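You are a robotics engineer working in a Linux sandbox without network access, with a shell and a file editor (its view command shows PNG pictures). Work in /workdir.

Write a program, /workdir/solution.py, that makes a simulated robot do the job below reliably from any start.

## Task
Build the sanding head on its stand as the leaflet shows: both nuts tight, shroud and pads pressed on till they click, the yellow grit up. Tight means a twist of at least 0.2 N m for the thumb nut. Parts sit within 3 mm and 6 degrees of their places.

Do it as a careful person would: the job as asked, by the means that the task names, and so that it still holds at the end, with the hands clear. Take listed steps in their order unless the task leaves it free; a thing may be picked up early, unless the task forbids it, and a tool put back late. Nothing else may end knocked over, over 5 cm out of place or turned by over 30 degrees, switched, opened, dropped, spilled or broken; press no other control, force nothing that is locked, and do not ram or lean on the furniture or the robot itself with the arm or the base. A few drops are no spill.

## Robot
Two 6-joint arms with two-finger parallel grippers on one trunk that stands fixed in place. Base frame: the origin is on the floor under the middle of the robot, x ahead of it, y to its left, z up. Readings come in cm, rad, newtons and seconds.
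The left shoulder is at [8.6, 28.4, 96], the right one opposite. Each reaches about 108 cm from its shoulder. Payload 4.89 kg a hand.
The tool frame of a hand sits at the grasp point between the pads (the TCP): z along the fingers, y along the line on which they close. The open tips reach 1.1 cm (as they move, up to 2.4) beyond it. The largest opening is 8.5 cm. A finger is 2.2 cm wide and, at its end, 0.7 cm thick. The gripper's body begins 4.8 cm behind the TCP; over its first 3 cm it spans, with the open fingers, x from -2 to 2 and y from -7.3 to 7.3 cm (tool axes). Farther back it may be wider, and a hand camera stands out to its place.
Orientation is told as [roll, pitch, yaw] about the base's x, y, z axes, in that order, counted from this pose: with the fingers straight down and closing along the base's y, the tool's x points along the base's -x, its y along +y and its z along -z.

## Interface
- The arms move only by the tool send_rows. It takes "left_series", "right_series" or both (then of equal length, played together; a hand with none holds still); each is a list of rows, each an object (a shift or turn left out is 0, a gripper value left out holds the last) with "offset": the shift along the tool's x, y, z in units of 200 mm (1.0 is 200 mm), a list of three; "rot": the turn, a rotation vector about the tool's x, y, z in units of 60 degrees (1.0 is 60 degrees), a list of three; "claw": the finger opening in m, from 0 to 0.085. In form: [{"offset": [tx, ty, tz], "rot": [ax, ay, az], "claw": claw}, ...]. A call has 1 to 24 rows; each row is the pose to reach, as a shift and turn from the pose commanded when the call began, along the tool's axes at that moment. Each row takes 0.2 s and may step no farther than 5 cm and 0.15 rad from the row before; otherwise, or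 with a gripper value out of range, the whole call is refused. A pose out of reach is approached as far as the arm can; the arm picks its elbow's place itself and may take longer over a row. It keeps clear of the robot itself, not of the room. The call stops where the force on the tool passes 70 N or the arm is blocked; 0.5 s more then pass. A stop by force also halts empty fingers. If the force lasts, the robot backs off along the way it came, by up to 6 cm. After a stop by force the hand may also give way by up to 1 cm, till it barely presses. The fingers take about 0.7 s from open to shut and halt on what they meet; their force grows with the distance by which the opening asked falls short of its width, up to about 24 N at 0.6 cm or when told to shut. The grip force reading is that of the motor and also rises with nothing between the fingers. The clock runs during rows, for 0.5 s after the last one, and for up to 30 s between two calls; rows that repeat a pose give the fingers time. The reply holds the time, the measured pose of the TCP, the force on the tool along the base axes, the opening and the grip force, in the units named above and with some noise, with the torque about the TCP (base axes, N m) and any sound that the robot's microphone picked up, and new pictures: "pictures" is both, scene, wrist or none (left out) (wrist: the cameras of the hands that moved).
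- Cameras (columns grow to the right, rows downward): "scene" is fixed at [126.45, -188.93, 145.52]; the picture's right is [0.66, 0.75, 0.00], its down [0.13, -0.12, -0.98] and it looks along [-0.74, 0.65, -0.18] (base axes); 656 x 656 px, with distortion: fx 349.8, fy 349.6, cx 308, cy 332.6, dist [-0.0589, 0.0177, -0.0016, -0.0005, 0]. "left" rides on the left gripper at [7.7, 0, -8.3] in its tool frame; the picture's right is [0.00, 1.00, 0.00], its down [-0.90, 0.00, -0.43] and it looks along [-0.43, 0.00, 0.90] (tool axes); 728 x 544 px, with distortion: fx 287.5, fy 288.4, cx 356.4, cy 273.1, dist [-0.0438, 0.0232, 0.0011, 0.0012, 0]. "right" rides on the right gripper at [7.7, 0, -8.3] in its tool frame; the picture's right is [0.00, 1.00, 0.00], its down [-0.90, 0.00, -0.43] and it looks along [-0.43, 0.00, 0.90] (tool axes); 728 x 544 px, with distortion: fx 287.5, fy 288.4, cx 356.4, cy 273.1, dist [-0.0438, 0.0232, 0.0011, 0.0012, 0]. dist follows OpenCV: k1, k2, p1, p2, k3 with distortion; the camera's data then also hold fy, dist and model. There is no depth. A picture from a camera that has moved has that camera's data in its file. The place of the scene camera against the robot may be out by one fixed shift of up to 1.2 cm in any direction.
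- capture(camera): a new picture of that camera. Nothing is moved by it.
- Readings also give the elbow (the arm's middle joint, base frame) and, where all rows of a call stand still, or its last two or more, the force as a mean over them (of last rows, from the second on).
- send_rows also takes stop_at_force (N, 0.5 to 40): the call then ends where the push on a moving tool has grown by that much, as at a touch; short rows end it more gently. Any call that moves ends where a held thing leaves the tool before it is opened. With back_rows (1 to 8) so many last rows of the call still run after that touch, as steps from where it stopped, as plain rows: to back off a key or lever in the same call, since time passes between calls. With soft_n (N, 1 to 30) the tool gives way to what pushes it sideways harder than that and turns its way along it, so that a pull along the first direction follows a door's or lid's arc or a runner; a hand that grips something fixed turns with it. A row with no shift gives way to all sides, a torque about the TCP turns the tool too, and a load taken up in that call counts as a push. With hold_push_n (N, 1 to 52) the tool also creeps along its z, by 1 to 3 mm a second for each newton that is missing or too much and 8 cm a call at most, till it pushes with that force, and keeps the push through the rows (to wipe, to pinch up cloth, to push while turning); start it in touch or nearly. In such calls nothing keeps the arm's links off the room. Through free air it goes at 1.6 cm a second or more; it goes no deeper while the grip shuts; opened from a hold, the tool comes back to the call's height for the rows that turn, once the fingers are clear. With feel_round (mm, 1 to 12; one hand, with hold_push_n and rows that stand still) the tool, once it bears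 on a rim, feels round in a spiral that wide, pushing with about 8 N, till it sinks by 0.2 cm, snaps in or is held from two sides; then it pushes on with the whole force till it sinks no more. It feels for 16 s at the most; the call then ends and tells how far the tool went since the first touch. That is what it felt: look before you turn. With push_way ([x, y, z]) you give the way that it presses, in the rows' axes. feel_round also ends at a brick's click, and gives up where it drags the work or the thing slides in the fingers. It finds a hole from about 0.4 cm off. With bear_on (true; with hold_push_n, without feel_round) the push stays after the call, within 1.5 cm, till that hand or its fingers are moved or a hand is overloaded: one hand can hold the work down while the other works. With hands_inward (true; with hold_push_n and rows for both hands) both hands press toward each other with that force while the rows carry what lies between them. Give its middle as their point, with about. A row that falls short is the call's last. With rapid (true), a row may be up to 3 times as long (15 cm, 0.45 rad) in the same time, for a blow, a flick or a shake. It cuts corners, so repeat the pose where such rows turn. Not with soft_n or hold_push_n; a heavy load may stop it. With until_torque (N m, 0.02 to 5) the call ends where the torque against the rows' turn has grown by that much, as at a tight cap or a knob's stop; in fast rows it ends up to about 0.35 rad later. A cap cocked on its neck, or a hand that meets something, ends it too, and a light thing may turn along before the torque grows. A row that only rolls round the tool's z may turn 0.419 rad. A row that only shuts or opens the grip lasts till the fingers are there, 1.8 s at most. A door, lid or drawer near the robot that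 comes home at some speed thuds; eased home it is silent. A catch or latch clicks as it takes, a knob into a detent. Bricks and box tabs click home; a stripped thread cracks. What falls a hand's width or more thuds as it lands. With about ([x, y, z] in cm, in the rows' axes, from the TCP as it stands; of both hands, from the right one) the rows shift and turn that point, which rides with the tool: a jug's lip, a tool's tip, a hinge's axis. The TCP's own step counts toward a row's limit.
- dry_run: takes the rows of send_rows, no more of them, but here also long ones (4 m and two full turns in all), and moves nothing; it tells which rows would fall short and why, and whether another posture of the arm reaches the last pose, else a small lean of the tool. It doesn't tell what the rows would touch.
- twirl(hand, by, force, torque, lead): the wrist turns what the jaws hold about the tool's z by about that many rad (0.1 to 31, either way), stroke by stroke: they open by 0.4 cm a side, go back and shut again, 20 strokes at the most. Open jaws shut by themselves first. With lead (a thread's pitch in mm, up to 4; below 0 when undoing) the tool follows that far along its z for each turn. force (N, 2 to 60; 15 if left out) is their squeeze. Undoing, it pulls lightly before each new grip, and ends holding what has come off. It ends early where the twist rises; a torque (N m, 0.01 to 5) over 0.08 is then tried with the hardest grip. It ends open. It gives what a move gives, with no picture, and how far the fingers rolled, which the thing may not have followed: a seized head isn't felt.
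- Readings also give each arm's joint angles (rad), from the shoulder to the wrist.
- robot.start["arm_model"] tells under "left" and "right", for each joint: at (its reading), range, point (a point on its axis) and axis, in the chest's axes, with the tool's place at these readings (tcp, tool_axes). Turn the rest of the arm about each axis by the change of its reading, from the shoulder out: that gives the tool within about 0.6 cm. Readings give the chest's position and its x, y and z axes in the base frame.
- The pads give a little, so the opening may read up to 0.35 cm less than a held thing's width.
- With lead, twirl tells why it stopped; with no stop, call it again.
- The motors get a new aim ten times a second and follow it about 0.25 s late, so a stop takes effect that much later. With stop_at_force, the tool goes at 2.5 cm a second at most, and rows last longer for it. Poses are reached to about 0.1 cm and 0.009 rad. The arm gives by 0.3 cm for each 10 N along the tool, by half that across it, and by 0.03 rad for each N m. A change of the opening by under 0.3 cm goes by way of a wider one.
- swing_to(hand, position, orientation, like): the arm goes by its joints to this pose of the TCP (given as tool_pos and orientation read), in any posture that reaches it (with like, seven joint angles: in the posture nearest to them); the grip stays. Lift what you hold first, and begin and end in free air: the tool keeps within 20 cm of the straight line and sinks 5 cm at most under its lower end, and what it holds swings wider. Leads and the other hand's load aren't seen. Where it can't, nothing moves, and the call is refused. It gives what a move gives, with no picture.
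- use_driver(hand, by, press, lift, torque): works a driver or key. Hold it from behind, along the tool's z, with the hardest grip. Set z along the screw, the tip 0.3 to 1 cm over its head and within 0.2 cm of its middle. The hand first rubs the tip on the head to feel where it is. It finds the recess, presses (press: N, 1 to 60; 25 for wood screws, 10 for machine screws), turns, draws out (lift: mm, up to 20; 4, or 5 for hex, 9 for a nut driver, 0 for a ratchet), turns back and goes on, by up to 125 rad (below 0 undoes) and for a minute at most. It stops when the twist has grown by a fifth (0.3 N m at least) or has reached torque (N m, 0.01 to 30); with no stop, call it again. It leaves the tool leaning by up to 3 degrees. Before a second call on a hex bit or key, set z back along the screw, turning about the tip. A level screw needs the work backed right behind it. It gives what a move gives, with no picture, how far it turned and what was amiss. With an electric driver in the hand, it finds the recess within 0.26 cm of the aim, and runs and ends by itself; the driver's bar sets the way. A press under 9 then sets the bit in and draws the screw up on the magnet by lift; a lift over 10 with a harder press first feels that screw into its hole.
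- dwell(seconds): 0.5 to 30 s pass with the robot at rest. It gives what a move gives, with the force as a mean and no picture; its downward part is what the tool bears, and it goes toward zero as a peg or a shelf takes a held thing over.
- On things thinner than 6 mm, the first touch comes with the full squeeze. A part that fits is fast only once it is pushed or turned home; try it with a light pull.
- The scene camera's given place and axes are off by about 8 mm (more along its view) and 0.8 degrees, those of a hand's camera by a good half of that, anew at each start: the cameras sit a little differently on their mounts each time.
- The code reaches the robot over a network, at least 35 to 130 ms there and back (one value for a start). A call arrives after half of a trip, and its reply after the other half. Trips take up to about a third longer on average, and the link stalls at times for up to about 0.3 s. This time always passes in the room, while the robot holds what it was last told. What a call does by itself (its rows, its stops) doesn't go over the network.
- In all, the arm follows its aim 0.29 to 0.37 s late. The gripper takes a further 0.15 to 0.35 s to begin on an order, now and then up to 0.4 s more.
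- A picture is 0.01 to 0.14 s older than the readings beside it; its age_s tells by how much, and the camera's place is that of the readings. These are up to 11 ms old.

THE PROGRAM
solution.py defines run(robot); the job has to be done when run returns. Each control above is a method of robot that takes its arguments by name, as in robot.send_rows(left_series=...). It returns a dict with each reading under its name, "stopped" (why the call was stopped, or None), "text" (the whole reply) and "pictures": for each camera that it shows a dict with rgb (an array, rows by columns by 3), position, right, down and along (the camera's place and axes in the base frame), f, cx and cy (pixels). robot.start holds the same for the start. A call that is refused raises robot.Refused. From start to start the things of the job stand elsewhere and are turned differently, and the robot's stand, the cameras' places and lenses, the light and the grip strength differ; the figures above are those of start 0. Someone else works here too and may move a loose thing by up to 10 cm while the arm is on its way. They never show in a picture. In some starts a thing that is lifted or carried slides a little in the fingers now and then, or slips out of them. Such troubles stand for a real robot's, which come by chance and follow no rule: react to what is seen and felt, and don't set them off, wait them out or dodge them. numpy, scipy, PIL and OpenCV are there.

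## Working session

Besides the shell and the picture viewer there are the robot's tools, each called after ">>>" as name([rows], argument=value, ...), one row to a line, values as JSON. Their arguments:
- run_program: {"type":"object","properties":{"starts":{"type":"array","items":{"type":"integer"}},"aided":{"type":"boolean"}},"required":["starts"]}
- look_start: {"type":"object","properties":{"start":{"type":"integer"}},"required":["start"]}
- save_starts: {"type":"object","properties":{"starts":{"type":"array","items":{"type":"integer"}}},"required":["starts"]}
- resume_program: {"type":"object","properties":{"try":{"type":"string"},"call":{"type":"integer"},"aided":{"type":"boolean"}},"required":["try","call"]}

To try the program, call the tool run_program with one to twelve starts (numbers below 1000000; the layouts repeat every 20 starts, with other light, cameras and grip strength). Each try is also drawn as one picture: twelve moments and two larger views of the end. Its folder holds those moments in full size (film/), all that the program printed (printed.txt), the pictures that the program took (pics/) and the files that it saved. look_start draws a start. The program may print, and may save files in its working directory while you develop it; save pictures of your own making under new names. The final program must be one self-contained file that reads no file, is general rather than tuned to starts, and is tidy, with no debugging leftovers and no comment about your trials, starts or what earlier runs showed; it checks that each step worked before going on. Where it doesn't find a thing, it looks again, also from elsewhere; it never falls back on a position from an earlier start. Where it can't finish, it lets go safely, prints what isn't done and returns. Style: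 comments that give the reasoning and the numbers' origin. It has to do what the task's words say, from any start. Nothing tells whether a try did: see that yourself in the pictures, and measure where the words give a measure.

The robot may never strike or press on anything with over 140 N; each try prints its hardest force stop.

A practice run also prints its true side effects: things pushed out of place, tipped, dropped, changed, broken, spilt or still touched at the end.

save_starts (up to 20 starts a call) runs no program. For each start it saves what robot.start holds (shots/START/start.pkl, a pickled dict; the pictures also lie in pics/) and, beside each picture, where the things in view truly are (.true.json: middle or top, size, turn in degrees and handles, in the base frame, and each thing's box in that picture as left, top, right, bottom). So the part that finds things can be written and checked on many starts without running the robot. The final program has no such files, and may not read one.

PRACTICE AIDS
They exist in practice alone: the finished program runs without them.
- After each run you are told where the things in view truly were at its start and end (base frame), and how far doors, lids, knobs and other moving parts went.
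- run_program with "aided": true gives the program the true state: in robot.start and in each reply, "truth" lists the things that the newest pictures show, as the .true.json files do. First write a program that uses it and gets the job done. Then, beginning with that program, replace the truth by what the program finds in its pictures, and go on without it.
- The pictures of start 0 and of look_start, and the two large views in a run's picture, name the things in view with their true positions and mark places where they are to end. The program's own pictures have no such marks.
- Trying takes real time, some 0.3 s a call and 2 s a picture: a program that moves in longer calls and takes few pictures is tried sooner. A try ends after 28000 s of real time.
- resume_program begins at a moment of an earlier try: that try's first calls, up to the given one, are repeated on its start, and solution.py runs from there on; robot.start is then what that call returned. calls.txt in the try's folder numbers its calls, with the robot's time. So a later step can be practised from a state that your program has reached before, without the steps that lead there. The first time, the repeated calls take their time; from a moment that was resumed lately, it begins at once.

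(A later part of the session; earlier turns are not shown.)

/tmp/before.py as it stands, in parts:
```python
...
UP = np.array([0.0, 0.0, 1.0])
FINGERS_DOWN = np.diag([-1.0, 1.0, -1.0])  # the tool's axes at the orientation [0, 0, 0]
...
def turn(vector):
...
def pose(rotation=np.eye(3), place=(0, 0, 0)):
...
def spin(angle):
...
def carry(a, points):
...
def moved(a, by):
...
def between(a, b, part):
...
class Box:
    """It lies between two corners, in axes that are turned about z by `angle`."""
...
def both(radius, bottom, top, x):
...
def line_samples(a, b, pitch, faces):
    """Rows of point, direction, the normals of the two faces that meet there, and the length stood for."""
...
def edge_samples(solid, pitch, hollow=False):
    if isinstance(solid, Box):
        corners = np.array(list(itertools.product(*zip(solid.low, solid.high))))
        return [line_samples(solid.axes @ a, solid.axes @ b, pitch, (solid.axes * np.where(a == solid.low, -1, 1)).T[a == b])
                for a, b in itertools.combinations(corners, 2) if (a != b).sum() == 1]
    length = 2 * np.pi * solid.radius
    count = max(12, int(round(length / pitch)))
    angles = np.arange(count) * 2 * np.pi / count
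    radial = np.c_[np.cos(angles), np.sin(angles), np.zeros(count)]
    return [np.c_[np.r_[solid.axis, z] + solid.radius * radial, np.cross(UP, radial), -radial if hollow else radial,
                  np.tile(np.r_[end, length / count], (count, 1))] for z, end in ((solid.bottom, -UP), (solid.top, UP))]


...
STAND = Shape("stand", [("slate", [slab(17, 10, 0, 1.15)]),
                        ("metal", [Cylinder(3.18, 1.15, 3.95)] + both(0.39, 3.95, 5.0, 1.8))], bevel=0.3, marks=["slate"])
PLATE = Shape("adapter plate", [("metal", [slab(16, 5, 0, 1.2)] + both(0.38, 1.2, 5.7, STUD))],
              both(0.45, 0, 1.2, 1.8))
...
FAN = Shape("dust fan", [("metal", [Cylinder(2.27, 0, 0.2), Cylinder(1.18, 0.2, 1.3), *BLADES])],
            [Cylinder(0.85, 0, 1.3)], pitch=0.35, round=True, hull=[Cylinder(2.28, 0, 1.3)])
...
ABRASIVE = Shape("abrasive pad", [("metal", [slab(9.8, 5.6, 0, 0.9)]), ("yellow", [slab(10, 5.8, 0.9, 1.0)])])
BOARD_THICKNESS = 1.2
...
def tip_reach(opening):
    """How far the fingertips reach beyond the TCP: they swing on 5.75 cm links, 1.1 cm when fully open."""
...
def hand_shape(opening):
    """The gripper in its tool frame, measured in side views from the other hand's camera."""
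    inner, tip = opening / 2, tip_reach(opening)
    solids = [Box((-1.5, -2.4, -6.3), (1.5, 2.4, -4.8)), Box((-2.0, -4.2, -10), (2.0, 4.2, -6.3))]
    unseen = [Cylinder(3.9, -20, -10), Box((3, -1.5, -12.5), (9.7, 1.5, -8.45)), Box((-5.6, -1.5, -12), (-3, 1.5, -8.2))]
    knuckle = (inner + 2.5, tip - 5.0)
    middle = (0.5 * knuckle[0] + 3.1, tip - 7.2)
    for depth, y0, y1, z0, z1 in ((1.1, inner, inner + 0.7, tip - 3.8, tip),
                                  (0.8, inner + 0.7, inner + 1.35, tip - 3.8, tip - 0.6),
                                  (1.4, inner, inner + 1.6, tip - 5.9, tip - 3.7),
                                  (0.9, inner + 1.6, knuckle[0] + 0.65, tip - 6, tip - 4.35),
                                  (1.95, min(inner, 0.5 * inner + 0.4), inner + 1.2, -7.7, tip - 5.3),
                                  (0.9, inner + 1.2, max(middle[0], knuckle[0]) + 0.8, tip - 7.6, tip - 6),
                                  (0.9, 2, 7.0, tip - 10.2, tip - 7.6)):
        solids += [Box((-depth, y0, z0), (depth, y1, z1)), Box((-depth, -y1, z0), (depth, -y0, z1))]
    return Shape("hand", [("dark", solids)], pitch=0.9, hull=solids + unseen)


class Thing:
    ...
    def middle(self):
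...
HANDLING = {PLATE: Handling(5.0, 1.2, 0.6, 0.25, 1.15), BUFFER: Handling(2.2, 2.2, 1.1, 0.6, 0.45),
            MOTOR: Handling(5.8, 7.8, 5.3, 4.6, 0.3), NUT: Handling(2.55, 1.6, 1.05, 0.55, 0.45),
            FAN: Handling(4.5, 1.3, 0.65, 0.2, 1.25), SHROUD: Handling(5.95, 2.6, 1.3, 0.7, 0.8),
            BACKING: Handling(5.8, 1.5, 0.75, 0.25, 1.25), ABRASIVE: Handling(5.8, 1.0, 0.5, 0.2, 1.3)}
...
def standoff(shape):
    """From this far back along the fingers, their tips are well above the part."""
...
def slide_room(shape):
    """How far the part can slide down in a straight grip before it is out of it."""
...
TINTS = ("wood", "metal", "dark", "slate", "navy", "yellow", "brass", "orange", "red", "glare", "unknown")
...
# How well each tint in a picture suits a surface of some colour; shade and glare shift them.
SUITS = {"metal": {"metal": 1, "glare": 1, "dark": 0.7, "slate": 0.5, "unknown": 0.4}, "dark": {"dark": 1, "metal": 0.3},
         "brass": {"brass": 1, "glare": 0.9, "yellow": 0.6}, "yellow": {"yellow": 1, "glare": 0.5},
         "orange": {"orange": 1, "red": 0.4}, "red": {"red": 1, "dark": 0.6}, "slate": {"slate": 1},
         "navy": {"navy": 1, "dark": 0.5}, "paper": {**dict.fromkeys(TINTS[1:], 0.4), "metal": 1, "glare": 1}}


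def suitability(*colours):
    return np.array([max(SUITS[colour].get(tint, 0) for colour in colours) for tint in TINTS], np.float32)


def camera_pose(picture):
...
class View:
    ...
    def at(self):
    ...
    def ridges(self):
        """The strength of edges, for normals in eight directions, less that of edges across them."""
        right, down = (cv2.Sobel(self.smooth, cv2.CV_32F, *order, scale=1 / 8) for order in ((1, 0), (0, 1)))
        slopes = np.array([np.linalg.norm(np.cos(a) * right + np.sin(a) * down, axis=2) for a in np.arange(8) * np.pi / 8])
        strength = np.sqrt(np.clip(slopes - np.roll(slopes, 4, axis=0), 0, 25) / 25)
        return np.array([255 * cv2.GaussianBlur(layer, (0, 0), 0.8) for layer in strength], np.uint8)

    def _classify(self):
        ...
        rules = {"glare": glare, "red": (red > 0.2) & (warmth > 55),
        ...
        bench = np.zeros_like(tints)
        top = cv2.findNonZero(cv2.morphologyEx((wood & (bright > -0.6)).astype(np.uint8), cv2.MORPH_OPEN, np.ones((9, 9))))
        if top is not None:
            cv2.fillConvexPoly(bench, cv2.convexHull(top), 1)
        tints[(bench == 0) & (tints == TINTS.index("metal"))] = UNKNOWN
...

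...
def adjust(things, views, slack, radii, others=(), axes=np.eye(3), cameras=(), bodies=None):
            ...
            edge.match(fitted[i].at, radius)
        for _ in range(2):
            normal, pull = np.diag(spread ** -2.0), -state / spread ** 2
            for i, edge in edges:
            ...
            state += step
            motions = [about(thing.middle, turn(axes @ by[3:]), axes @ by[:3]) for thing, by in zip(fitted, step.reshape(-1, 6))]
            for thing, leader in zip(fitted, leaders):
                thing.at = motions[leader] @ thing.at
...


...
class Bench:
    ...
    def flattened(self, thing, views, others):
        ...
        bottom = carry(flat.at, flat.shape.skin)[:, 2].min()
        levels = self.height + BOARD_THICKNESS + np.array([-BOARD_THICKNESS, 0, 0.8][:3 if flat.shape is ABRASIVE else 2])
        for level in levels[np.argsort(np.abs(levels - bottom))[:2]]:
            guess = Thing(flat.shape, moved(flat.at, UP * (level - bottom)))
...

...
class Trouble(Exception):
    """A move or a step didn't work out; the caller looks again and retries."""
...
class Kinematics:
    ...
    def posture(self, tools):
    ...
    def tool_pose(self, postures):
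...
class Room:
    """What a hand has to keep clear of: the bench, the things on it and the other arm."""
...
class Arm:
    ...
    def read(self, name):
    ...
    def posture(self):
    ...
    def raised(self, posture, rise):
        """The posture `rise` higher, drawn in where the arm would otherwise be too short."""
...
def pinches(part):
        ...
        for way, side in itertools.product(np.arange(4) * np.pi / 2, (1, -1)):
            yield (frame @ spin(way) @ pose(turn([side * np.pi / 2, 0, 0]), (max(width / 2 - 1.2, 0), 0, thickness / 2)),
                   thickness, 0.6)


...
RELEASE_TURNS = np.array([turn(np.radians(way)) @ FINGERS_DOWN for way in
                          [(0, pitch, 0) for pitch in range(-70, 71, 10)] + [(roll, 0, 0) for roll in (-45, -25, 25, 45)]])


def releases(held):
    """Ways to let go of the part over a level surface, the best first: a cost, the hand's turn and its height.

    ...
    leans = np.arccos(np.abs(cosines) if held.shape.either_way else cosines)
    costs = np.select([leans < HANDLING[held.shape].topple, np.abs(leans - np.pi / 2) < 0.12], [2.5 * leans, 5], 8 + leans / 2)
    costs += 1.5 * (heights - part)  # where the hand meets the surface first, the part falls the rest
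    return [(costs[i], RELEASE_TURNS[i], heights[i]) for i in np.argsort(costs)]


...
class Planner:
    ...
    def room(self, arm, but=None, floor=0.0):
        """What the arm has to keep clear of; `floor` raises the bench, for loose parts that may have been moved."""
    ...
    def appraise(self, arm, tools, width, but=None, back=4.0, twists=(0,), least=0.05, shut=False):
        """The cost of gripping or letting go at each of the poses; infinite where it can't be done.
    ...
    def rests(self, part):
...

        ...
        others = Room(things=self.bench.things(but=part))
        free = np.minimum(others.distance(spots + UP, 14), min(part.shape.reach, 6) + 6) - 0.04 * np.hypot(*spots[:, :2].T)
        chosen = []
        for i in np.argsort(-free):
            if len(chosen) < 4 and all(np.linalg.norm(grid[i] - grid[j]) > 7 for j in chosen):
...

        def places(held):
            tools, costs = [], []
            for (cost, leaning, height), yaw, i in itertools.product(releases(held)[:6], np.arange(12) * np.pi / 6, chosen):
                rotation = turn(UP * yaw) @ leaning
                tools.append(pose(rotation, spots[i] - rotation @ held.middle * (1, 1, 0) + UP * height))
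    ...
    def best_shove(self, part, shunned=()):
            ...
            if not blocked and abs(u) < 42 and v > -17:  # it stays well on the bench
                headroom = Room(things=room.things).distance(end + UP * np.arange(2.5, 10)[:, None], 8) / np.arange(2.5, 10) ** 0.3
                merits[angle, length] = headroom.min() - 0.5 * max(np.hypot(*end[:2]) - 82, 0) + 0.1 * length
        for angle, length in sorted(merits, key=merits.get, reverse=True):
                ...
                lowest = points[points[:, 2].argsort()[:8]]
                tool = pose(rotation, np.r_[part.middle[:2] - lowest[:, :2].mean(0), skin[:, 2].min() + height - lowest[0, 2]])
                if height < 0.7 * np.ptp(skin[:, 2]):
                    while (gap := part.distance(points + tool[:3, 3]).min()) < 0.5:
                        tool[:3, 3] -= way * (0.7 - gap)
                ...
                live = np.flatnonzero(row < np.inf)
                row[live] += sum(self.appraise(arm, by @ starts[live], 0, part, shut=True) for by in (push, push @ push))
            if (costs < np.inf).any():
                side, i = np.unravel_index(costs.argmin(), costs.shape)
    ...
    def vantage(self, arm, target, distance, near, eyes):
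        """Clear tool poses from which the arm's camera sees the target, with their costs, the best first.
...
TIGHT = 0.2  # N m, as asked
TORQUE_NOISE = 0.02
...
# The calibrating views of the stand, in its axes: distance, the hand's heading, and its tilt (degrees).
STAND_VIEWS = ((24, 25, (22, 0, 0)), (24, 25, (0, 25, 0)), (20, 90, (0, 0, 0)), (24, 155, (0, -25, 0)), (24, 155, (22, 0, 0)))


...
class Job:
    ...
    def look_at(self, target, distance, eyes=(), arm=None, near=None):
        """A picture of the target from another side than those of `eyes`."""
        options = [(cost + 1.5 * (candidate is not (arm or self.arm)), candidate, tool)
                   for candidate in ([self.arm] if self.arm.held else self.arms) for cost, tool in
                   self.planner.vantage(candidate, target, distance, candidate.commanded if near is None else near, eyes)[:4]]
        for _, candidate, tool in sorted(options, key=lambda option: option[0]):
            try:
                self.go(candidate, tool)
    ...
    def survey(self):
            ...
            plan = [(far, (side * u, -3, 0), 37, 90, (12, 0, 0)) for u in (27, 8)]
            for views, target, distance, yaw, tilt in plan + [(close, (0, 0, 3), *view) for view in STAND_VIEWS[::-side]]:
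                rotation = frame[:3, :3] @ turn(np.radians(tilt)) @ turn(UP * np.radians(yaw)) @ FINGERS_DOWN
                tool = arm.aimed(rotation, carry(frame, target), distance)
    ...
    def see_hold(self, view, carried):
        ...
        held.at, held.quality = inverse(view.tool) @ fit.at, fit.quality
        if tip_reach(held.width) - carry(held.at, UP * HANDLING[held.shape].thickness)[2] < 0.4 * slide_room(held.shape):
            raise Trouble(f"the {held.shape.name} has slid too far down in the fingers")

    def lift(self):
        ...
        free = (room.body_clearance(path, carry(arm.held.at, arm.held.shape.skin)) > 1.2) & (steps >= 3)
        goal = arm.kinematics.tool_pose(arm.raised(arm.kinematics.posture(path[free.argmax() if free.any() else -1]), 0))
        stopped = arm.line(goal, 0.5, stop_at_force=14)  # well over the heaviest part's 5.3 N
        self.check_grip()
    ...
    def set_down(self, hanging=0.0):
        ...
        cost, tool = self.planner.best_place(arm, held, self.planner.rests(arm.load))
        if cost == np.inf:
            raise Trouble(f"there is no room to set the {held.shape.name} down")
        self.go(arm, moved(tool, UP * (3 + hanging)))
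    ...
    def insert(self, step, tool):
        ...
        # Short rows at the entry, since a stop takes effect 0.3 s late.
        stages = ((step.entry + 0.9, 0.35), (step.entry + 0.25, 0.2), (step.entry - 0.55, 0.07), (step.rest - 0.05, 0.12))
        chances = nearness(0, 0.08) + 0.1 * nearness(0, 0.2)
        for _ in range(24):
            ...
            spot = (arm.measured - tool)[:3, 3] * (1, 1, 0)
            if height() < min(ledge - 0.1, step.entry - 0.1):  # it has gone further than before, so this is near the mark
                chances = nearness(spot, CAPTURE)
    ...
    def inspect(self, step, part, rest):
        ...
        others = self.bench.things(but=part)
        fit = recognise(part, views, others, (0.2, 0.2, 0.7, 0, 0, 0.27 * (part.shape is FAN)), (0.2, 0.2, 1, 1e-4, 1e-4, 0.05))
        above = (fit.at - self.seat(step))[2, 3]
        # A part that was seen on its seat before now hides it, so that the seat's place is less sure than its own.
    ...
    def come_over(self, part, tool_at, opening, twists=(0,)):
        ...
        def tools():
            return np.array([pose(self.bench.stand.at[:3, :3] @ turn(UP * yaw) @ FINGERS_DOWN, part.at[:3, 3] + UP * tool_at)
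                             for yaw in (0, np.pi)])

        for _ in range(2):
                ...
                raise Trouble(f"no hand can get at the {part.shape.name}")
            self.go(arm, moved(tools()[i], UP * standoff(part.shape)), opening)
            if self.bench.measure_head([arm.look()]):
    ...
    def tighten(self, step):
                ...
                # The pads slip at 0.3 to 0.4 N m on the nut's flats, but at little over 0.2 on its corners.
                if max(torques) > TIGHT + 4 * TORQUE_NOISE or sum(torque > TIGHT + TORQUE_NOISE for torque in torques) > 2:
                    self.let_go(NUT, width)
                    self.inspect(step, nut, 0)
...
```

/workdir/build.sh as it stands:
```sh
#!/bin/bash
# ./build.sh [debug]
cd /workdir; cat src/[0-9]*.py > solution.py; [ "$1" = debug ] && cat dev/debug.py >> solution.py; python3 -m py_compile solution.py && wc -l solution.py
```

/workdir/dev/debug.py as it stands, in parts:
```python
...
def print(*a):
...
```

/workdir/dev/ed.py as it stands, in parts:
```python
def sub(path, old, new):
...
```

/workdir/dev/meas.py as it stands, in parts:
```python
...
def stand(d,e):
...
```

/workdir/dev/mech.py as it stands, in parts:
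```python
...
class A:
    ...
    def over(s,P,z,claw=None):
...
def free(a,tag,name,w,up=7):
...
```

```bash
cd /workdir && python3 - <<'E'
exec(open('dev/ed.py').read())
sub(S, '''        return [line_samples(solid.axes @ a, solid.axes @ b, pitch, (solid.axes * np.where(a == solid.low, -1, 1)).T[a == b])
''', '''        return [line_samples(solid.axes @ a, solid.axes @ b, pitch,
                             (solid.axes * np.where(a == solid.low, -1, 1)).T[a == b])
''')
sub(S, '''both(0.39, 3.95, 5.0, 1.8))], bevel=0.3, marks=["slate"])''', '''both(0.39, 3.95, 5.0, 1.8))],
              bevel=0.3, marks=["slate"])''')
sub(S, '''Box((3, -1.5, -12.5), (9.7, 1.5, -8.45)), Box((-5.6''', '''Box((3, -1.5, -12.5), (9.7, 1.5, -8.45)),
              Box((-5.6''')
between(V, 'SUITS = {', '\n\ndef suitability', '''SUITS = {"metal": {"metal": 1, "glare": 1, "dark": 0.7, "slate": 0.5, "unknown": 0.4},
         "dark": {"dark": 1, "metal": 0.3},
         "brass": {"brass": 1, "glare": 0.9, "yellow": 0.6},
         "yellow": {"yellow": 1, "glare": 0.5},
         "orange": {"orange": 1, "red": 0.4},
         "red": {"red": 1, "dark": 0.6},
         "slate": {"slate": 1},
         "navy": {"navy": 1, "dark": 0.5},
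         "paper": {**dict.fromkeys(TINTS[1:], 0.4), "metal": 1, "glare": 1}}
''')
sub(V, '''np.sin(a) * down, axis=2) for a in''', '''np.sin(a) * down, axis=2)
                           for a in''')
sub(V, '''        top = cv2.findNonZero(cv2.morphologyEx((wood & (bright > -0.6)).astype(np.uint8), cv2.MORPH_OPEN, np.ones((9, 9))))
''', '''        top = cv2.findNonZero(cv2.morphologyEx((wood & (bright > -0.6)).astype(np.uint8), cv2.MORPH_OPEN,
                                               np.ones((9, 9))))
''')
sub(V, '''axes @ by[:3]) for thing, by in''', '''axes @ by[:3])
                       for thing, by in''')
sub(B, '''        levels = self.height + BOARD_THICKNESS + np.array([-BOARD_THICKNESS, 0, 0.8][:3 if flat.shape is ABRASIVE else 2])
''', '''        levels = self.board.at[2, 3] + np.array([-BOARD_THICKNESS, 0, 0.8][:3 if flat.shape is ABRASIVE else 2])
''')
sub(G, '''            yield (frame @ spin(way) @ pose(turn([side * np.pi / 2, 0, 0]), (max(width / 2 - 1.2, 0), 0, thickness / 2)),
                   thickness, 0.6)
''', '''            rim = pose(turn([side * np.pi / 2, 0, 0]), (max(width / 2 - 1.2, 0), 0, thickness / 2))
            yield frame @ spin(way) @ rim, thickness, 0.6
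''')
sub(G, '''[(0, pitch, 0) for pitch in range(-70, 71, 10)] + [(roll''', '''[(0, pitch, 0) for pitch in range(-70, 71, 10)]
                          + [(roll''')
sub(G, '''np.abs(leans - np.pi / 2) < 0.12], [2.5 * leans''', '''np.abs(leans - np.pi / 2) < 0.12],
                      [2.5 * leans''')
sub(G, '''        free = np.minimum(others.distance(spots + UP, 14), min(part.shape.reach, 6) + 6) - 0.04 * np.hypot(*spots[:, :2].T)
''', '''        free = np.minimum(others.distance(spots + UP, 14), min(part.shape.reach, 6) + 6)
        free -= 0.04 * np.hypot(*spots[:, :2].T)  # nearer is handier
''')
sub(G, '''            tools, costs = [], []
            for (cost, leaning, height), yaw, i in itertools.product(releases(held)[:6], np.arange(12) * np.pi / 6, chosen):
''', '''            tools, costs, yaws = [], [], np.arange(12) * np.pi / 6
            for (cost, leaning, height), yaw, i in itertools.product(releases(held)[:6], yaws, chosen):
''')
sub(G, '''                headroom = Room(things=room.things).distance(end + UP * np.arange(2.5, 10)[:, None], 8) / np.arange(2.5, 10) ** 0.3
''', '''                heights = np.arange(2.5, 10)
                headroom = Room(things=room.things).distance(end + UP * heights[:, None], 8) / heights ** 0.3
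''')
sub(G, '''                tool = pose(rotation, np.r_[part.middle[:2] - lowest[:, :2].mean(0), skin[:, 2].min() + height - lowest[0, 2]])
''', '''                tool = pose(rotation, np.r_[part.middle[:2] - lowest[:, :2].mean(0),
                                            skin[:, 2].min() + height - lowest[0, 2]])
''')
sub(G, '''0, part, shut=True) for by in (push, push @ push))''', '''0, part, shut=True)
                                 for by in (push, push @ push))''')
sub(J, '''(20, 90, (0, 0, 0)), (24, 155''', '''(20, 90, (0, 0, 0)),
               (24, 155''')
sub(J, '''        options = [(cost + 1.5 * (candidate is not (arm or self.arm)), candidate, tool)
                   for candidate in ([self.arm] if self.arm.held else self.arms) for cost, tool in
                   self.planner.vantage(candidate, target, distance, candidate.commanded if near is None else near, eyes)[:4]]
''', '''        options = [(cost + 1.5 * (candidate is not (arm or self.arm)), candidate, tool)
                   for candidate in ([self.arm] if self.arm.held else self.arms)
                   for cost, tool in self.planner.vantage(candidate, target, distance,
                                                          candidate.commanded if near is None else near, eyes)[:4]]
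''')
sub(J, '''            for views, target, distance, yaw, tilt in plan + [(close, (0, 0, 3), *view) for view in STAND_VIEWS[::-side]]:
''', '''            plan += [(close, (0, 0, 3), *view) for view in STAND_VIEWS[::-side]]
            for views, target, distance, yaw, tilt in plan:
''')
sub(J, '''        if tip_reach(held.width) - carry(held.at, UP * HANDLING[held.shape].thickness)[2] < 0.4 * slide_room(held.shape):
''', '''        overlap = tip_reach(held.width) - carry(held.at, UP * HANDLING[held.shape].thickness)[2]
        if overlap < 0.4 * slide_room(held.shape):
''')
sub(J, '''        goal = arm.kinematics.tool_pose(arm.raised(arm.kinematics.posture(path[free.argmax() if free.any() else -1]), 0))
''', '''        goal = path[free.argmax() if free.any() else -1]
        goal = arm.kinematics.tool_pose(arm.raised(arm.kinematics.posture(goal), 0))
''')
sub(J, '''(step.entry - 0.55, 0.07), (step.rest''', '''(step.entry - 0.55, 0.07),
                  (step.rest''')
sub(J, '''  # it has gone further than before, so this is near the mark''', '''  # further than before, so this is near the mark''')
sub(J, '''0.27 * (part.shape is FAN)), (0.2, 0.2, 1, 1e-4''', '''0.27 * (part.shape is FAN)),
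                        (0.2, 0.2, 1, 1e-4''')
sub(J, '''            return np.array([pose(self.bench.stand.at[:3, :3] @ turn(UP * yaw) @ FINGERS_DOWN, part.at[:3, 3] + UP * tool_at)
                             for yaw in (0, np.pi)])
''', '''            return np.array([pose(self.bench.stand.at[:3, :3] @ turn(UP * yaw) @ FINGERS_DOWN,
                                  part.at[:3, 3] + UP * tool_at) for yaw in (0, np.pi)])
''')
between(J, '''        for _ in range(2):
            cost, arm, i = min(''', '''            if cost == np.inf:
                raise Trouble(f"no hand can get at''', '''        width, back = HANDLING[part.shape].width, standoff(part.shape)
        for _ in range(2):
            options = [(cost + 0.8 * (arm is not self.arm), arm, i) for arm in self.arms
                       for i, cost in enumerate(self.planner.appraise(arm, tools(), width, part, back, twists))]
            cost, arm, i = min(options, key=lambda option: option[0])
''')
sub(J, '''moved(tools()[i], UP * standoff(part.shape)), opening)''', '''moved(tools()[i], UP * back), opening)''')
sub(J, '''                if max(torques) > TIGHT + 4 * TORQUE_NOISE or sum(torque > TIGHT + TORQUE_NOISE for torque in torques) > 2:
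''', '''                over = np.array(torques) - TIGHT
                if over.max() > 4 * TORQUE_NOISE or (over > TORQUE_NOISE).sum() > 2:
''')
E
./build.sh; awk 'length>120' solution.py | wc -l
python3 - <<'E'
import ast, difflib
a=ast.unparse(ast.parse(open('/tmp/before.py').read())).splitlines(); b=ast.unparse(ast.parse(open('/workdir/solution.py').read())).splitlines()
print('\n'.join(l for l in difflib.unified_diff(a,b,lineterm='',n=0) if not l.startswith('@@')))
E
./build.sh debug; python3 dev/t_survey.py 019_start123 3 | tail -12
```

```text
2211 solution.py
0
--- 
+++ 
-        levels = self.height + BOARD_THICKNESS + np.array([-BOARD_THICKNESS, 0, 0.8][:3 if flat.shape is ABRASIVE else 2])
+        levels = self.board.at[2, 3] + np.array([-BOARD_THICKNESS, 0, 0.8][:3 if flat.shape is ABRASIVE else 2])
-            yield (frame @ spin(way) @ pose(turn([side * np.pi / 2, 0, 0]), (max(width / 2 - 1.2, 0), 0, thickness / 2)), thickness, 0.6)
+            rim = pose(turn([side * np.pi / 2, 0, 0]), (max(width / 2 - 1.2, 0), 0, thickness / 2))
+            yield (frame @ spin(way) @ rim, thickness, 0.6)
-        free = np.minimum(others.distance(spots + UP, 14), min(part.shape.reach, 6) + 6) - 0.04 * np.hypot(*spots[:, :2].T)
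+        free = np.minimum(others.distance(spots + UP, 14), min(part.shape.reach, 6) + 6)
+        free -= 0.04 * np.hypot(*spots[:, :2].T)
-            tools, costs = ([], [])
-            for (cost, leaning, height), yaw, i in itertools.product(releases(held)[:6], np.arange(12) * np.pi / 6, chosen):
+            tools, costs, yaws = ([], [], np.arange(12) * np.pi / 6)
+            for (cost, leaning, height), yaw, i in itertools.product(releases(held)[:6], yaws, chosen):
-                headroom = Room(things=room.things).distance(end + UP * np.arange(2.5, 10)[:, None], 8) / np.arange(2.5, 10) ** 0.3
+                heights = np.arange(2.5, 10)
+                headroom = Room(things=room.things).distance(end + UP * heights[:, None], 8) / heights ** 0.3
-            for views, target, distance, yaw, tilt in plan + [(close, (0, 0, 3), *view) for view in STAND_VIEWS[::-side]]:
+            plan += [(close, (0, 0, 3), *view) for view in STAND_VIEWS[::-side]]
+            for views, target, distance, yaw, tilt in plan:
-        if tip_reach(held.width) - carry(held.at, UP * HANDLING[held.shape].thickness)[2] < 0.4 * slide_room(held.shape):
+        overlap = tip_reach(held.width) - carry(held.at, UP * HANDLING[held.shape].thickness)[2]
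+        if overlap < 0.4 * slide_room(held.shape):
-        goal = arm.kinematics.tool_pose(arm.raised(arm.kinematics.posture(path[free.argmax() if free.any() else -1]), 0))
+        goal = path[free.argmax() if free.any() else -1]
+        goal = arm.kinematics.tool_pose(arm.raised(arm.kinematics.posture(goal), 0))
+        width, back = (HANDLING[part.shape].width, standoff(part.shape))
-            cost, arm, i = min(((cost + 0.8 * (arm is not self.arm), arm, i) for arm in self.arms for i, cost in enumerate(self.planner.appraise(arm, tools(), HANDLING[part.shape].width, part, standoff(part.shape), twists))), key=lambda o: o[0])
+            options = [(cost + 0.8 * (arm is not self.arm), arm, i) for arm in self.arms for i, cost in enumerate(self.planner.appraise(arm, tools(), width, part, back, twists))]
+            cost, arm, i = min(options, key=lambda option: option[0])
-            self.go(arm, moved(tools()[i], UP * standoff(part.shape)), opening)
+            self.go(arm, moved(tools()[i], UP * back), opening)
-                if max(torques) > TIGHT + 4 * TORQUE_NOISE or sum((torque > TIGHT + TORQUE_NOISE for torque in torques)) > 2:
+                over = np.array(torques) - TIGHT
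+                if over.max() > 4 * TORQUE_NOISE or (over > TORQUE_NOISE).sum() > 2:
2276 solution.py
84.925401261 439.056 MB
abrasive pad 0.6608280450309539 [ 81.67  -18.687  76.473] 0.8663236937308568
dust shroud 0.7041409477102356 [104.538  -6.204  75.25 ] 0.1742187632220194
rubber buffer 0.7804629015448742 [48.676  4.793 75.072] 89.79288426304065
rubber buffer 0.5103998900156596 [ 89.138 -25.566  74.988] 0.18294319703275744
thumb nut 0.7205911785661601 [68.302 -7.481 75.936] 0.2750640100924209
thumb nut 0.7789382541514444 [57.126  9.054 75.973] 0.8781992271320558
air motor 0.5043119673971955 [58.798 22.491 80.549] 1.2485186552443077
adapter plate 0.5589712931922162 [67.73  15.584 77.987] 0.08222403599941375
backing pad 0.8253055763948826 [ 89.393 -14.547  75.863] 0.28864441322966383
dust fan 0.7137910705513079 [86.693 -2.798 75.827] 0.142662264955506
[]
```

>>> run_program(starts=[139,140,141,142,143,145,157], aided=true)

```text
start 139: the program ran to its end; ended at 1024 s after 591 calls; force stops 0; side effects: none; picture: runs/022_start139/film.png
truly, at the start (base frame, cm): adapter plate middle [37.0, 25.6, 78.1], turned 81.0 degrees; air motor middle [55.8, 32.0, 80.6], turned -128.0 degrees; rubber buffer middle [46.0, -17.9, 76.3], turned 54.0 degrees; dust fan middle [31.2, -19.1, 74.6], turned 151.0 degrees; thumb nut middle [58.6, 13.2, 76.0], turned 122.0 degrees; dust shroud middle [42.5, -26.1, 76.1], turned -2.0 degrees; backing pad middle [55.2, -23.5, 75.9], turned -16.0 degrees; abrasive pad middle [39.5, -16.0, 76.5], turned -90.0 degrees; wrist stand middle [48.0, 4.5, 77.7], turned -90.0 degrees; door rail middle [66.5, -37.8, 74.9], turned 0.0 degrees; door rail middle [66.5, -30.2, 74.9], turned 0.0 degrees; sanding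 head kit board middle [48.0, 4.5, 75.0], turned -90.0 degrees; leaflet middle [77.4, 7.5, 87.3], turned -91.0 degrees; plain stile middle [70.5, -45.4, 74.9], turned 0.0 degrees; drilled hinge stile middle [70.5, -53.0, 74.9], turned 0.0 degrees; cup hinge middle [82.0, -37.5, 77.1], turned -90.0 degrees
truly, at the end (base frame, cm): adapter plate middle [48.0, 4.6, 82.1], turned 90.0 degrees; air motor middle [48.1, 4.6, 86.2], turned 89.0 degrees; rubber buffer middle [48.0, -1.9, 81.5], turned 67.0 degrees; dust fan middle [48.0, 4.6, 89.2], turned 178.0 degrees; thumb nut middle [48.1, 11.1, 84.2], turned 96.0 degrees; thumb nut middle [48.0, -1.9, 84.2], turned -9.0 degrees; dust shroud middle [48.1, 4.6, 89.1], turned 47.0 degrees; backing pad middle [48.1, 4.6, 91.3], turned 89.0 degrees; abrasive pad middle [48.1, 4.6, 92.6], turned -91.0 degrees
truly, parts that move: sander head turns from 0 (shut) to 70 (open) degrees: -0 at the start, -0 to -0 on the way, -0 at the end; forearm link turns from 0 (shut) to 90 (open) degrees: -0 at the start, -0 to -0 on the way, -0 at the end
245 trouble: the left hand didn't arrive: stopped in row 10 (left hand): the held thing left the tool; the commanded pose is now the measured one
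280 trouble: the left hand didn't arrive: stopped in row 8 (left hand): the held thing left the tool; the commanded pose is now the measured one
544 nut twisted to 0.36 N m
751 nut twisted to 0.31 N m
981 trouble: the right hand didn't arrive: stopped in row 6 (right hand): the held thing left the tool; the commanded pose is now the measured one
END undone 0 clock 1024 cpu 117 calls 479 pics 112

start 140: the program ran to its end; ended at 971 s after 513 calls; force stops 0; side effects: none; picture: runs/022_start140/film.png
truly, at the start (base frame, cm): adapter plate middle [48.7, 21.1, 78.1], turned 26.0 degrees; air motor middle [43.8, 38.8, 79.4], turned 74.0 degrees; rubber buffer middle [61.8, -11.6, 75.1], turned 118.0 degrees; rubber buffer middle [41.9, 7.3, 75.1], turned -92.0 degrees; dust fan middle [78.5, 11.6, 75.8], turned -11.0 degrees; thumb nut middle [60.9, 25.2, 76.0], turned -64.0 degrees; thumb nut middle [48.4, 9.5, 76.0], turned -73.0 degrees; dust shroud middle [88.6, -5.1, 76.1], turned 139.0 degrees; backing pad middle [77.1, -2.1, 75.9], turned -45.0 degrees; abrasive pad middle [71.1, -8.1, 76.5], turned -45.0 degrees; wrist stand middle [62.6, 12.4, 77.7], turned -45.0 degrees; sanding head kit board middle [62.6, 12.4, 75.0], turned -45.0 degrees; leaflet middle [80.6, 35.4, 87.3], turned -47.0 degrees
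truly, at the end (base frame, cm): adapter plate middle [62.5, 12.4, 82.1], turned -46.0 degrees; air motor middle [62.5, 12.4, 86.2], turned -46.0 degrees; rubber buffer middle [67.0, 7.8, 81.5], turned 132.0 degrees; thumb nut middle [67.0, 7.7, 84.2], turned -4.0 degrees; thumb nut middle [58.0, 17.1, 84.2], turned -88.0 degrees; dust shroud middle [62.5, 12.4, 89.1], turned 153.0 degrees; backing pad middle [62.5, 12.4, 91.3], turned -46.0 degrees; abrasive pad middle [62.5, 12.4, 92.6], turned -47.0 degrees
truly, parts that move: sander head turns from 0 (shut) to 70 (open) degrees: -0 at the start, -0 to -0 on the way, -0 at the end
583 nut twisted to 0.36 N m
803 nut twisted to 0.32 N m
END undone 0 clock 970 cpu 110 calls 421 pics 92

start 141: the program ran to its end; ended at 966 s after 485 calls; force stops 0; side effects: none; picture: runs/022_start141/film.png
truly, at the start (base frame, cm): adapter plate middle [75.0, 14.9, 78.1], turned -39.0 degrees; air motor middle [46.7, 20.7, 76.9], turned 45.0 degrees; rubber buffer middle [76.6, -14.9, 76.3], turned -97.0 degrees; rubber buffer middle [85.9, 2.0, 76.3], turned 65.0 degrees; dust fan middle [62.6, -13.9, 74.6], turned 101.0 degrees; thumb nut middle [74.2, -25.5, 74.8], turned 35.0 degrees; thumb nut middle [56.3, -6.9, 74.8], turned -180.0 degrees; dust shroud middle [105.7, -5.4, 75.3], turned -5.0 degrees; backing pad middle [91.2, -16.3, 75.9], turned -45.0 degrees; abrasive pad middle [85.2, -22.3, 76.5], turned -45.0 degrees; wrist stand middle [76.7, -1.8, 77.7], turned -45.0 degrees; sanding head kit board middle [76.7, -1.8, 75.0], turned -45.0 degrees; leaflet middle [92.4, 20.5, 87.3], turned -46.0 degrees
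truly, at the end (base frame, cm): adapter plate middle [76.8, -1.8, 82.1], turned -47.0 degrees; air motor middle [76.9, -1.9, 86.2], turned -47.0 degrees; rubber buffer middle [72.4, 2.9, 81.5], turned -93.0 degrees; dust fan middle [76.8, -1.9, 89.2], turned 103.0 degrees; thumb nut middle [81.3, -6.6, 84.2], turned 21.0 degrees; thumb nut middle [72.3, 2.9, 84.2], turned 169.0 degrees; dust shroud middle [76.9, -1.9, 89.1], turned 73.0 degrees; backing pad middle [76.9, -1.9, 91.3], turned -47.0 degrees; abrasive pad middle [76.9, -1.9, 92.6], turned -47.0 degrees
truly, parts that move: sander head turns from 0 (shut) to 70 (open) degrees: -0 at the start, -0 to -0 on the way, -0 at the end; forearm link turns from 0 (shut) to 90 (open) degrees: -0 at the start, -0 to -0 on the way, -0 at the end
565 nut twisted to 0.30 N m
779 nut twisted to 0.30 N m
END undone 0 clock 966 cpu 115 calls 392 pics 93

start 142: the program ran to its end; ended at 943 s after 520 calls; force stops 0; side effects: none; picture: runs/022_start142/film.png
truly, at the start (base frame, cm): adapter plate middle [50.4, 8.4, 78.1], turned 30.0 degrees; air motor middle [39.5, 13.7, 79.9], turned 53.0 degrees; rubber buffer middle [43.4, -4.2, 75.1], turned -175.0 degrees; rubber buffer middle [50.1, 18.6, 76.3], turned 149.0 degrees; dust fan middle [59.1, -22.6, 74.6], turned 150.0 degrees; thumb nut middle [66.3, -29.8, 74.8], turned 75.0 degrees; thumb nut middle [79.6, -9.9, 76.0], turned 120.0 degrees; dust shroud middle [85.1, -17.8, 76.5], turned 156.0 degrees; backing pad middle [75.1, 1.7, 75.9], turned -49.0 degrees; abrasive pad middle [74.6, -25.8, 76.5], turned -45.0 degrees; leaflet middle [79.8, 20.2, 87.3], turned -42.0 degrees; wrist stand middle [66.1, -5.3, 77.7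], turned -45.0 degrees; sanding head kit board middle [66.1, -5.3, 75.0], turned -45.0 degrees
truly, at the end (base frame, cm): adapter plate middle [66.1, -5.3, 82.1], turned -46.0 degrees; air motor middle [66.2, -5.3, 86.2], turned -46.0 degrees; rubber buffer middle [70.6, -9.9, 81.5], turned -149.0 degrees; rubber buffer middle [61.6, -0.6, 81.5], turned 131.0 degrees; dust fan middle [66.3, -5.3, 89.2], turned 162.0 degrees; thumb nut middle [61.7, -0.6, 84.2], turned 74.0 degrees; thumb nut middle [70.6, -10.0, 84.2], turned 116.0 degrees; dust shroud middle [66.3, -5.3, 89.1], turned 171.0 degrees; backing pad middle [66.3, -5.3, 91.3], turned -47.0 degrees; abrasive pad middle [66.3, -5.3, 92.6], turned -49.0 degrees
truly, parts that move: sander head turns from 0 (shut) to 70 (open) degrees: -0 at the start, -0 to -0 on the way, -0 at the end; forearm link turns from 0 (shut) to 90 (open) degrees: -0 at the start, -0 to -0 on the way, -0 at the end
542 nut twisted to 0.31 N m
763 nut twisted to 0.32 N m
END undone 0 clock 943 cpu 99 calls 430 pics 90

start 143: the program ran to its end; ended at 921 s after 471 calls; force stops 0; side effects: none; picture: runs/022_start143/film.png
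truly, at the start (base frame, cm): adapter plate middle [67.7, 15.6, 78.1], turned -134.0 degrees; air motor middle [58.8, 22.5, 80.6], turned 30.0 degrees; rubber buffer middle [48.7, 4.8, 75.0], turned 140.0 degrees; rubber buffer middle [89.1, -25.6, 75.1], turned -176.0 degrees; dust fan middle [86.7, -2.8, 75.8], turned -134.0 degrees; thumb nut middle [68.3, -7.5, 76.0], turned -102.0 degrees; thumb nut middle [57.1, 9.1, 76.0], turned -83.0 degrees; dust shroud middle [104.5, -6.2, 75.3], turned 133.0 degrees; backing pad middle [89.4, -14.6, 75.9], turned 136.0 degrees; abrasive pad middle [81.7, -18.7, 76.5], turned -45.0 degrees; leaflet middle [85.2, 29.4, 87.3], turned -42.0 degrees; wrist stand middle [73.2, 1.8, 77.7], turned -45.0 degrees; sanding head kit board middle [73.2, 1.8, 75.0], turned -45.0 degrees
truly, at the end (base frame, cm): adapter plate middle [73.2, 1.9, 82.1], turned 134.0 degrees; air motor middle [73.2, 1.9, 86.2], turned -47.0 degrees; rubber buffer middle [77.6, -2.9, 81.5], turned 124.0 degrees; rubber buffer middle [68.7, 6.6, 81.5], turned -151.0 degrees; dust fan middle [73.1, 1.9, 89.2], turned -137.0 degrees; thumb nut middle [77.7, -2.8, 84.2], turned -30.0 degrees; thumb nut middle [68.7, 6.6, 84.2], turned -110.0 degrees; dust shroud middle [73.2, 1.9, 89.1], turned 132.0 degrees; backing pad middle [73.2, 1.9, 91.3], turned 133.0 degrees; abrasive pad middle [73.2, 1.9, 92.6], turned -47.0 degrees
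truly, parts that move: sander head turns from 0 (shut) to 70 (open) degrees: -0 at the start, -0 to -0 on the way, -0 at the end
530 nut twisted to 0.33 N m
748 nut twisted to 0.29 N m
END undone 0 clock 921 cpu 111 calls 377 pics 94

start 145: the program ran to its end; ended at 900 s after 499 calls; force stops 0; side effects: none; picture: runs/022_start145/film.png
truly, at the start (base frame, cm): adapter plate middle [59.3, 32.2, 78.1], turned 47.0 degrees; air motor middle [41.6, 37.5, 79.9], turned -91.0 degrees; rubber buffer middle [44.1, 21.1, 76.3], turned -86.0 degrees; rubber buffer middle [73.5, 26.8, 76.3], turned 51.0 degrees; dust fan middle [80.6, 16.8, 75.8], turned 62.0 degrees; thumb nut middle [50.0, 5.6, 74.8], turned -170.0 degrees; thumb nut middle [67.6, 32.1, 76.0], turned 4.0 degrees; dust shroud middle [91.2, 4.2, 76.5], turned -150.0 degrees; backing pad middle [84.8, -3.3, 75.9], turned 143.0 degrees; abrasive pad middle [74.6, -4.6, 76.5], turned -45.0 degrees; leaflet middle [81.2, 41.0, 87.3], turned -41.0 degrees; wrist stand middle [66.1, 15.9, 77.7], turned -45.0 degrees; sanding head kit board middle [66.1, 15.9, 75.0], turned -45.0 degrees
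truly, at the end (base frame, cm): adapter plate middle [66.2, 15.9, 82.1], turned -46.0 degrees; air motor middle [66.2, 15.8, 86.2], turned -46.0 degrees; rubber buffer middle [70.6, 11.2, 81.5], turned 43.0 degrees; thumb nut middle [61.7, 20.6, 84.2], turned 179.0 degrees; thumb nut middle [70.7, 11.2, 84.2], turned 71.0 degrees; dust shroud middle [66.2, 15.8, 89.1], turned -144.0 degrees; backing pad middle [66.2, 15.8, 91.3], turned 134.0 degrees; abrasive pad middle [66.2, 15.8, 92.6], turned -46.0 degrees
511 nut twisted to 0.34 N m
719 nut twisted to 0.35 N m
END undone 0 clock 900 cpu 102 calls 408 pics 91

start 157: the program ran to its end; ended at 1015 s after 510 calls; force stops 0; side effects: none; picture: runs/022_start157/film.png
truly, at the start (base frame, cm): adapter plate middle [55.5, 5.3, 78.1], turned 45.0 degrees; air motor middle [40.2, 21.8, 76.9], turned -149.0 degrees; rubber buffer middle [48.6, -5.0, 76.3], turned -13.0 degrees; rubber buffer middle [67.3, -31.1, 75.1], turned 176.0 degrees; dust fan middle [79.8, -5.0, 75.8], turned -70.0 degrees; thumb nut middle [43.2, -2.8, 74.8], turned -29.0 degrees; thumb nut middle [72.0, -33.8, 74.8], turned 153.0 degrees; dust shroud middle [95.4, -13.6, 76.0], turned 160.0 degrees; backing pad middle [78.7, -17.0, 75.9], turned -53.0 degrees; abrasive pad middle [74.6, -25.8, 76.5], turned -45.0 degrees; wrist stand middle [66.1, -5.3, 77.7], turned -45.0 degrees; leaflet middle [83.4, 20.2, 87.3], turned -44.0 degrees; sanding head kit board middle [66.1, -5.3, 75.0], turned -45.0 degrees; door rail middle [103.7, -16.8, 74.9], turned 45.0 degrees
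truly, at the end (base frame, cm): adapter plate middle [66.2, -5.3, 82.1], turned -46.0 degrees; air motor middle [66.1, -5.3, 86.2], turned -47.0 degrees; rubber buffer middle [61.7, -0.6, 81.5], turned -6.0 degrees; rubber buffer middle [70.7, -10.1, 81.5], turned 178.0 degrees; dust fan middle [66.1, -5.4, 89.2], turned -62.0 degrees; thumb nut middle [61.7, -0.6, 84.2], turned -104.0 degrees; thumb nut middle [70.7, -10.1, 84.2], turned -178.0 degrees; dust shroud middle [66.1, -5.3, 89.1], turned 166.0 degrees; backing pad middle [66.1, -5.3, 91.3], turned -47.0 degrees; abrasive pad middle [66.1, -5.3, 92.6], turned -47.0 degrees
truly, parts that move: sander head turns from 0 (shut) to 70 (open) degrees: -0 at the start, -0 to -0 on the way, -0 at the end; forearm link turns from 0 (shut) to 90 (open) degrees: -0 at the start, -0 to -0 on the way, -0 at the end
256 trouble: the rubber buffer isn't where it was
332 trouble: the right hand didn't arrive: stopped in row 8 (right hand): the held thing left the tool; the commanded pose is now the measured one
628 nut twisted to 0.34 N m
837 nut twisted to 0.31 N m
END undone 0 clock 1015 cpu 134 calls 401 pics 109
```

```bash
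cd /workdir && tail -32 runs/022_start142/log.txt | cut -c1-230; for r in runs/02[012]_start*; do grep "inspected abrasive" $r/log.txt | tail -1 | cut -c1-140; done
```

```text
 882.3   92   inspected backing pad [0.02 0.02 0.03] ERR [ 0.03  0.06 -0.12] tilt 0.0/0 yaw 133.1/-47.0
 882.3   92 press
 885.3   93   head True [79] stand [0.02 0.04 0.  ] | plate [ 0.13  0.06 -0.05] | motor [0.13 0.05 0.  ] | g pad [ 0.05  0.07 -0.12]
 891.6   93      r 24 [12] err [-0.04 -0.03  1.4 ] z 94.51 F [ 0.2 -0.2  2. ] T [0.01 0.   0.02] gap 1.96 STOP 14 (right hand): force snap
 895.6   93   head True [80, 81] stand [0.05 0.04 0.  ] | plate [ 0.14  0.07 -0.05] | motor [0.14 0.06 0.  ] | g pad [0.15 0.07 0.08]
 895.6   94   inspected backing pad [0.01 0.   0.  ] ERR [0.14 0.06 0.05] tilt 0.0/0 yaw 133.2/-47.0
 895.6   94 >> done: fit and press the backing pad
 895.6   94 take
 895.6   94   grip abrasive pad straight ('right', 'w 5.8 lean 1 yaw 135')
 899.0   94   confirm abrasive pad True 0.92 [82] ERR [ 0.11  0.02 -0.02] tilt 0.7/0 yaw -44.9/-45.0
 899.0   94   grip abrasive pad straight ('right', 'w 5.8 lean 1 yaw 135')
 901.0   95   confirm abrasive pad True 0.90 [82, 83] ERR [0.09 0.02 0.  ] tilt 0.0/0 yaw -45.0/-45.0
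 901.0   95   grip abrasive pad straight ('right', 'w 5.8 lean 0 yaw 135')
 909.3   95   hold 84 abrasive pad False q 0.58 mid [0.09 0.03 1.58] axis [ 0.95 -1.15] free [ 0.03 -0.01 -0.07] [ 0.54 -2.35] ERR [ 0.08  0.06 -0.09] tilt 1.5/3 yaw -44.4/-44.0
 909.3   95 lift
 911.6   95 line_up
 915.6   96   hold 85 abrasive pad True q 0.63 mid [0.07 0.03 1.58] axis [ 1.01 -1.98] free [ 0.06 -0.02 -0.09] [ 0.37 -2.46] ERR [ 0.14  0.01 -0.14] tilt 1.0/2 yaw -46.7/-46.0
 915.6   97   head True [85] stand [0.02 0.02 0.  ] | plate [ 0.11  0.07 -0.05] | motor [0.11 0.06 0.  ] | g pad [0.12 0.06 0.05]
 915.6   97 insert
 917.0   97      r 1 [np.False_] err [ 0.02 -0.08  0.09] z 95.42 F [-0.6 -0.1  0. ] T [-0.02  0.03 -0.02] gap 5.85  
 917.9   97      r 1 [False, 3] err [0.02 0.08 0.02] z 95.21 F [ 1.  -0.2  0. ] T [-0.02  0.01 -0.02] gap 5.85  
 919.4   97      r 4 [False, 3] err [-0.01  0.07  0.19] z 94.73 F [ 0.   0.8 -0.9] T [0.01 0.03 0.  ] gap 5.85  
 921.2   97      r 5 [True, 3] err [-0.05  0.06  0.08] z 94.22 F [ 0.8 -1.5  1.9] T [-0.06  0.    0.01] gap 5.85  
 921.2   97   inserted abrasive pad right intool [ 0.08  0.   -0.03] instand [-0.08  0.01  0.03]
 925.7   97   head True [86, 87] stand [0.05 0.03 0.  ] | plate [ 0.12  0.07 -0.05] | motor [0.12 0.06 0.  ] | g pad [0.13 0.06 0.05]
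 925.7   98   inspected abrasive pad [ 0.02 -0.07  0.  ] ERR [ 0.05 -0.   -0.1 ] tilt 0.0/0 yaw -49.1/-49.0
 925.7   98 press
 928.2   98   head True [88] stand [0.01 0.03 0.  ] | plate [ 0.11  0.06 -0.05] | motor [0.11 0.05 0.  ] | g pad [0.12 0.05 0.05]
 934.2   98      r 23 [12] err [0.04 0.01 1.6 ] z 95.53 F [-0.8 -0.9  2.2] T [-0.01  0.01 -0.02] gap 2.06 STOP 13 (right hand): force snap
 938.0   99   head True [89, 90] stand [0.05 0.04 0.  ] | plate [ 0.11  0.12 -0.05] | motor [0.11 0.11 0.  ] | g pad [0.02 0.11 0.05]
 938.0   99   inspected abrasive pad [ 0.01 -0.06  0.  ] ERR [0.03 0.05 0.  ] tilt 0.0/0 yaw -49.0/-49.0
 938.0   99 >> done: fit and press the abrasive pad
 921.4   95   inspected abrasive pad [ 0.02 -0.02  0.  ] ERR [ 0.04  0.08 -0.02] tilt 0.0/0 yaw -46.6/-47.0
 823.8   89   inspected abrasive pad [-0.   -0.03  0.  ] ERR [ 0.1  -0.07 -0.04] tilt 0.0/0 yaw 134.1/-46.0
 843.1   87   inspected abrasive pad [0.01 0.   0.  ] ERR [-0.08 -0.02 -0.02] tilt 0.0/0 yaw 133.0/-47.0
1013.2   92   inspected abrasive pad [0.01 0.   0.  ] ERR [-0.01  0.05 -0.  ] tilt 0.0/0 yaw 133.4/-47.0
 985.9  113   inspected abrasive pad [ 0.03 -0.02  0.  ] ERR [0.04 0.12 0.03] tilt 0.0/0 yaw 133.9/-46.0
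1015.2   95   inspected abrasive pad [0.07 0.04 0.  ] ERR [-0.16  0.11  0.01] tilt 0.0/0 yaw -47.0/-47.0
 968.8  112   inspected abrasive pad [ 0.04 -0.04  0.  ] ERR [-0.01 -0.1  -0.01] tilt 0.0/0 yaw 132.9/-47.0
 910.6   93   inspected abrasive pad [ 0.02 -0.02  0.  ] ERR [-0.08 -0.01  0.04] tilt 0.0/0 yaw 133.7/-46.0
 988.5   91   inspected abrasive pad [ 0.03 -0.01  0.  ] ERR [ 0.01  0.03 -0.02] tilt 0.0/0 yaw -46.3/-46.0
 849.4   80   inspected abrasive pad [-0.01 -0.04  0.  ] ERR [-0.02 -0.03  0.  ] tilt 0.0/0 yaw 134.2/-46.0
1021.8  107   inspected abrasive pad [ 0.   -0.01  0.  ] ERR [-0.09 -0.07 -0.01] tilt 0.0/0 yaw 133.1/-47.0
 937.5   85   inspected abrasive pad [ 0.   -0.04  0.  ] ERR [-0.02  0.06  0.01] tilt 0.0/0 yaw -43.6/-44.0
 986.5  109   inspected abrasive pad [ 0.04 -0.03  0.  ] ERR [-0.02  0.02 -0.01] tilt 0.0/0 yaw 133.7/-46.0
1066.0  107   inspected abrasive pad [ 0.   -0.03  0.  ] ERR [ 0.06 -0.01  0.01] tilt 0.0/0 yaw -46.9/-47.0
1017.9  117   inspected abrasive pad [0.05 0.01 0.  ] ERR [0.02 0.02 0.03] tilt 0.0/0 yaw -91.1/-91.0
 965.5  109   inspected abrasive pad [0.03 0.   0.  ] ERR [-0.12 -0.02  0.01] tilt 0.0/0 yaw -46.5/-47.0
 960.8  115   inspected abrasive pad [-0.   -0.02  0.  ] ERR [ 0.01 -0.1   0.03] tilt 0.0/0 yaw 132.6/-47.0
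 938.0   99   inspected abrasive pad [ 0.01 -0.06  0.  ] ERR [0.03 0.05 0.  ] tilt 0.0/0 yaw -49.0/-49.0
 915.5  111   inspected abrasive pad [ 0.03 -0.01  0.  ] ERR [-0.02  0.03  0.  ] tilt 0.0/0 yaw -46.9/-47.0
 894.8  102   inspected abrasive pad [ 0.01 -0.    0.  ] ERR [-0.01 -0.08  0.03] tilt 0.0/0 yaw 134.1/-46.0
1010.2  134   inspected abrasive pad [ 0.   -0.03  0.  ] ERR [ 0.05 -0.14 -0.03] tilt 0.0/0 yaw 133.4/-47.0
```

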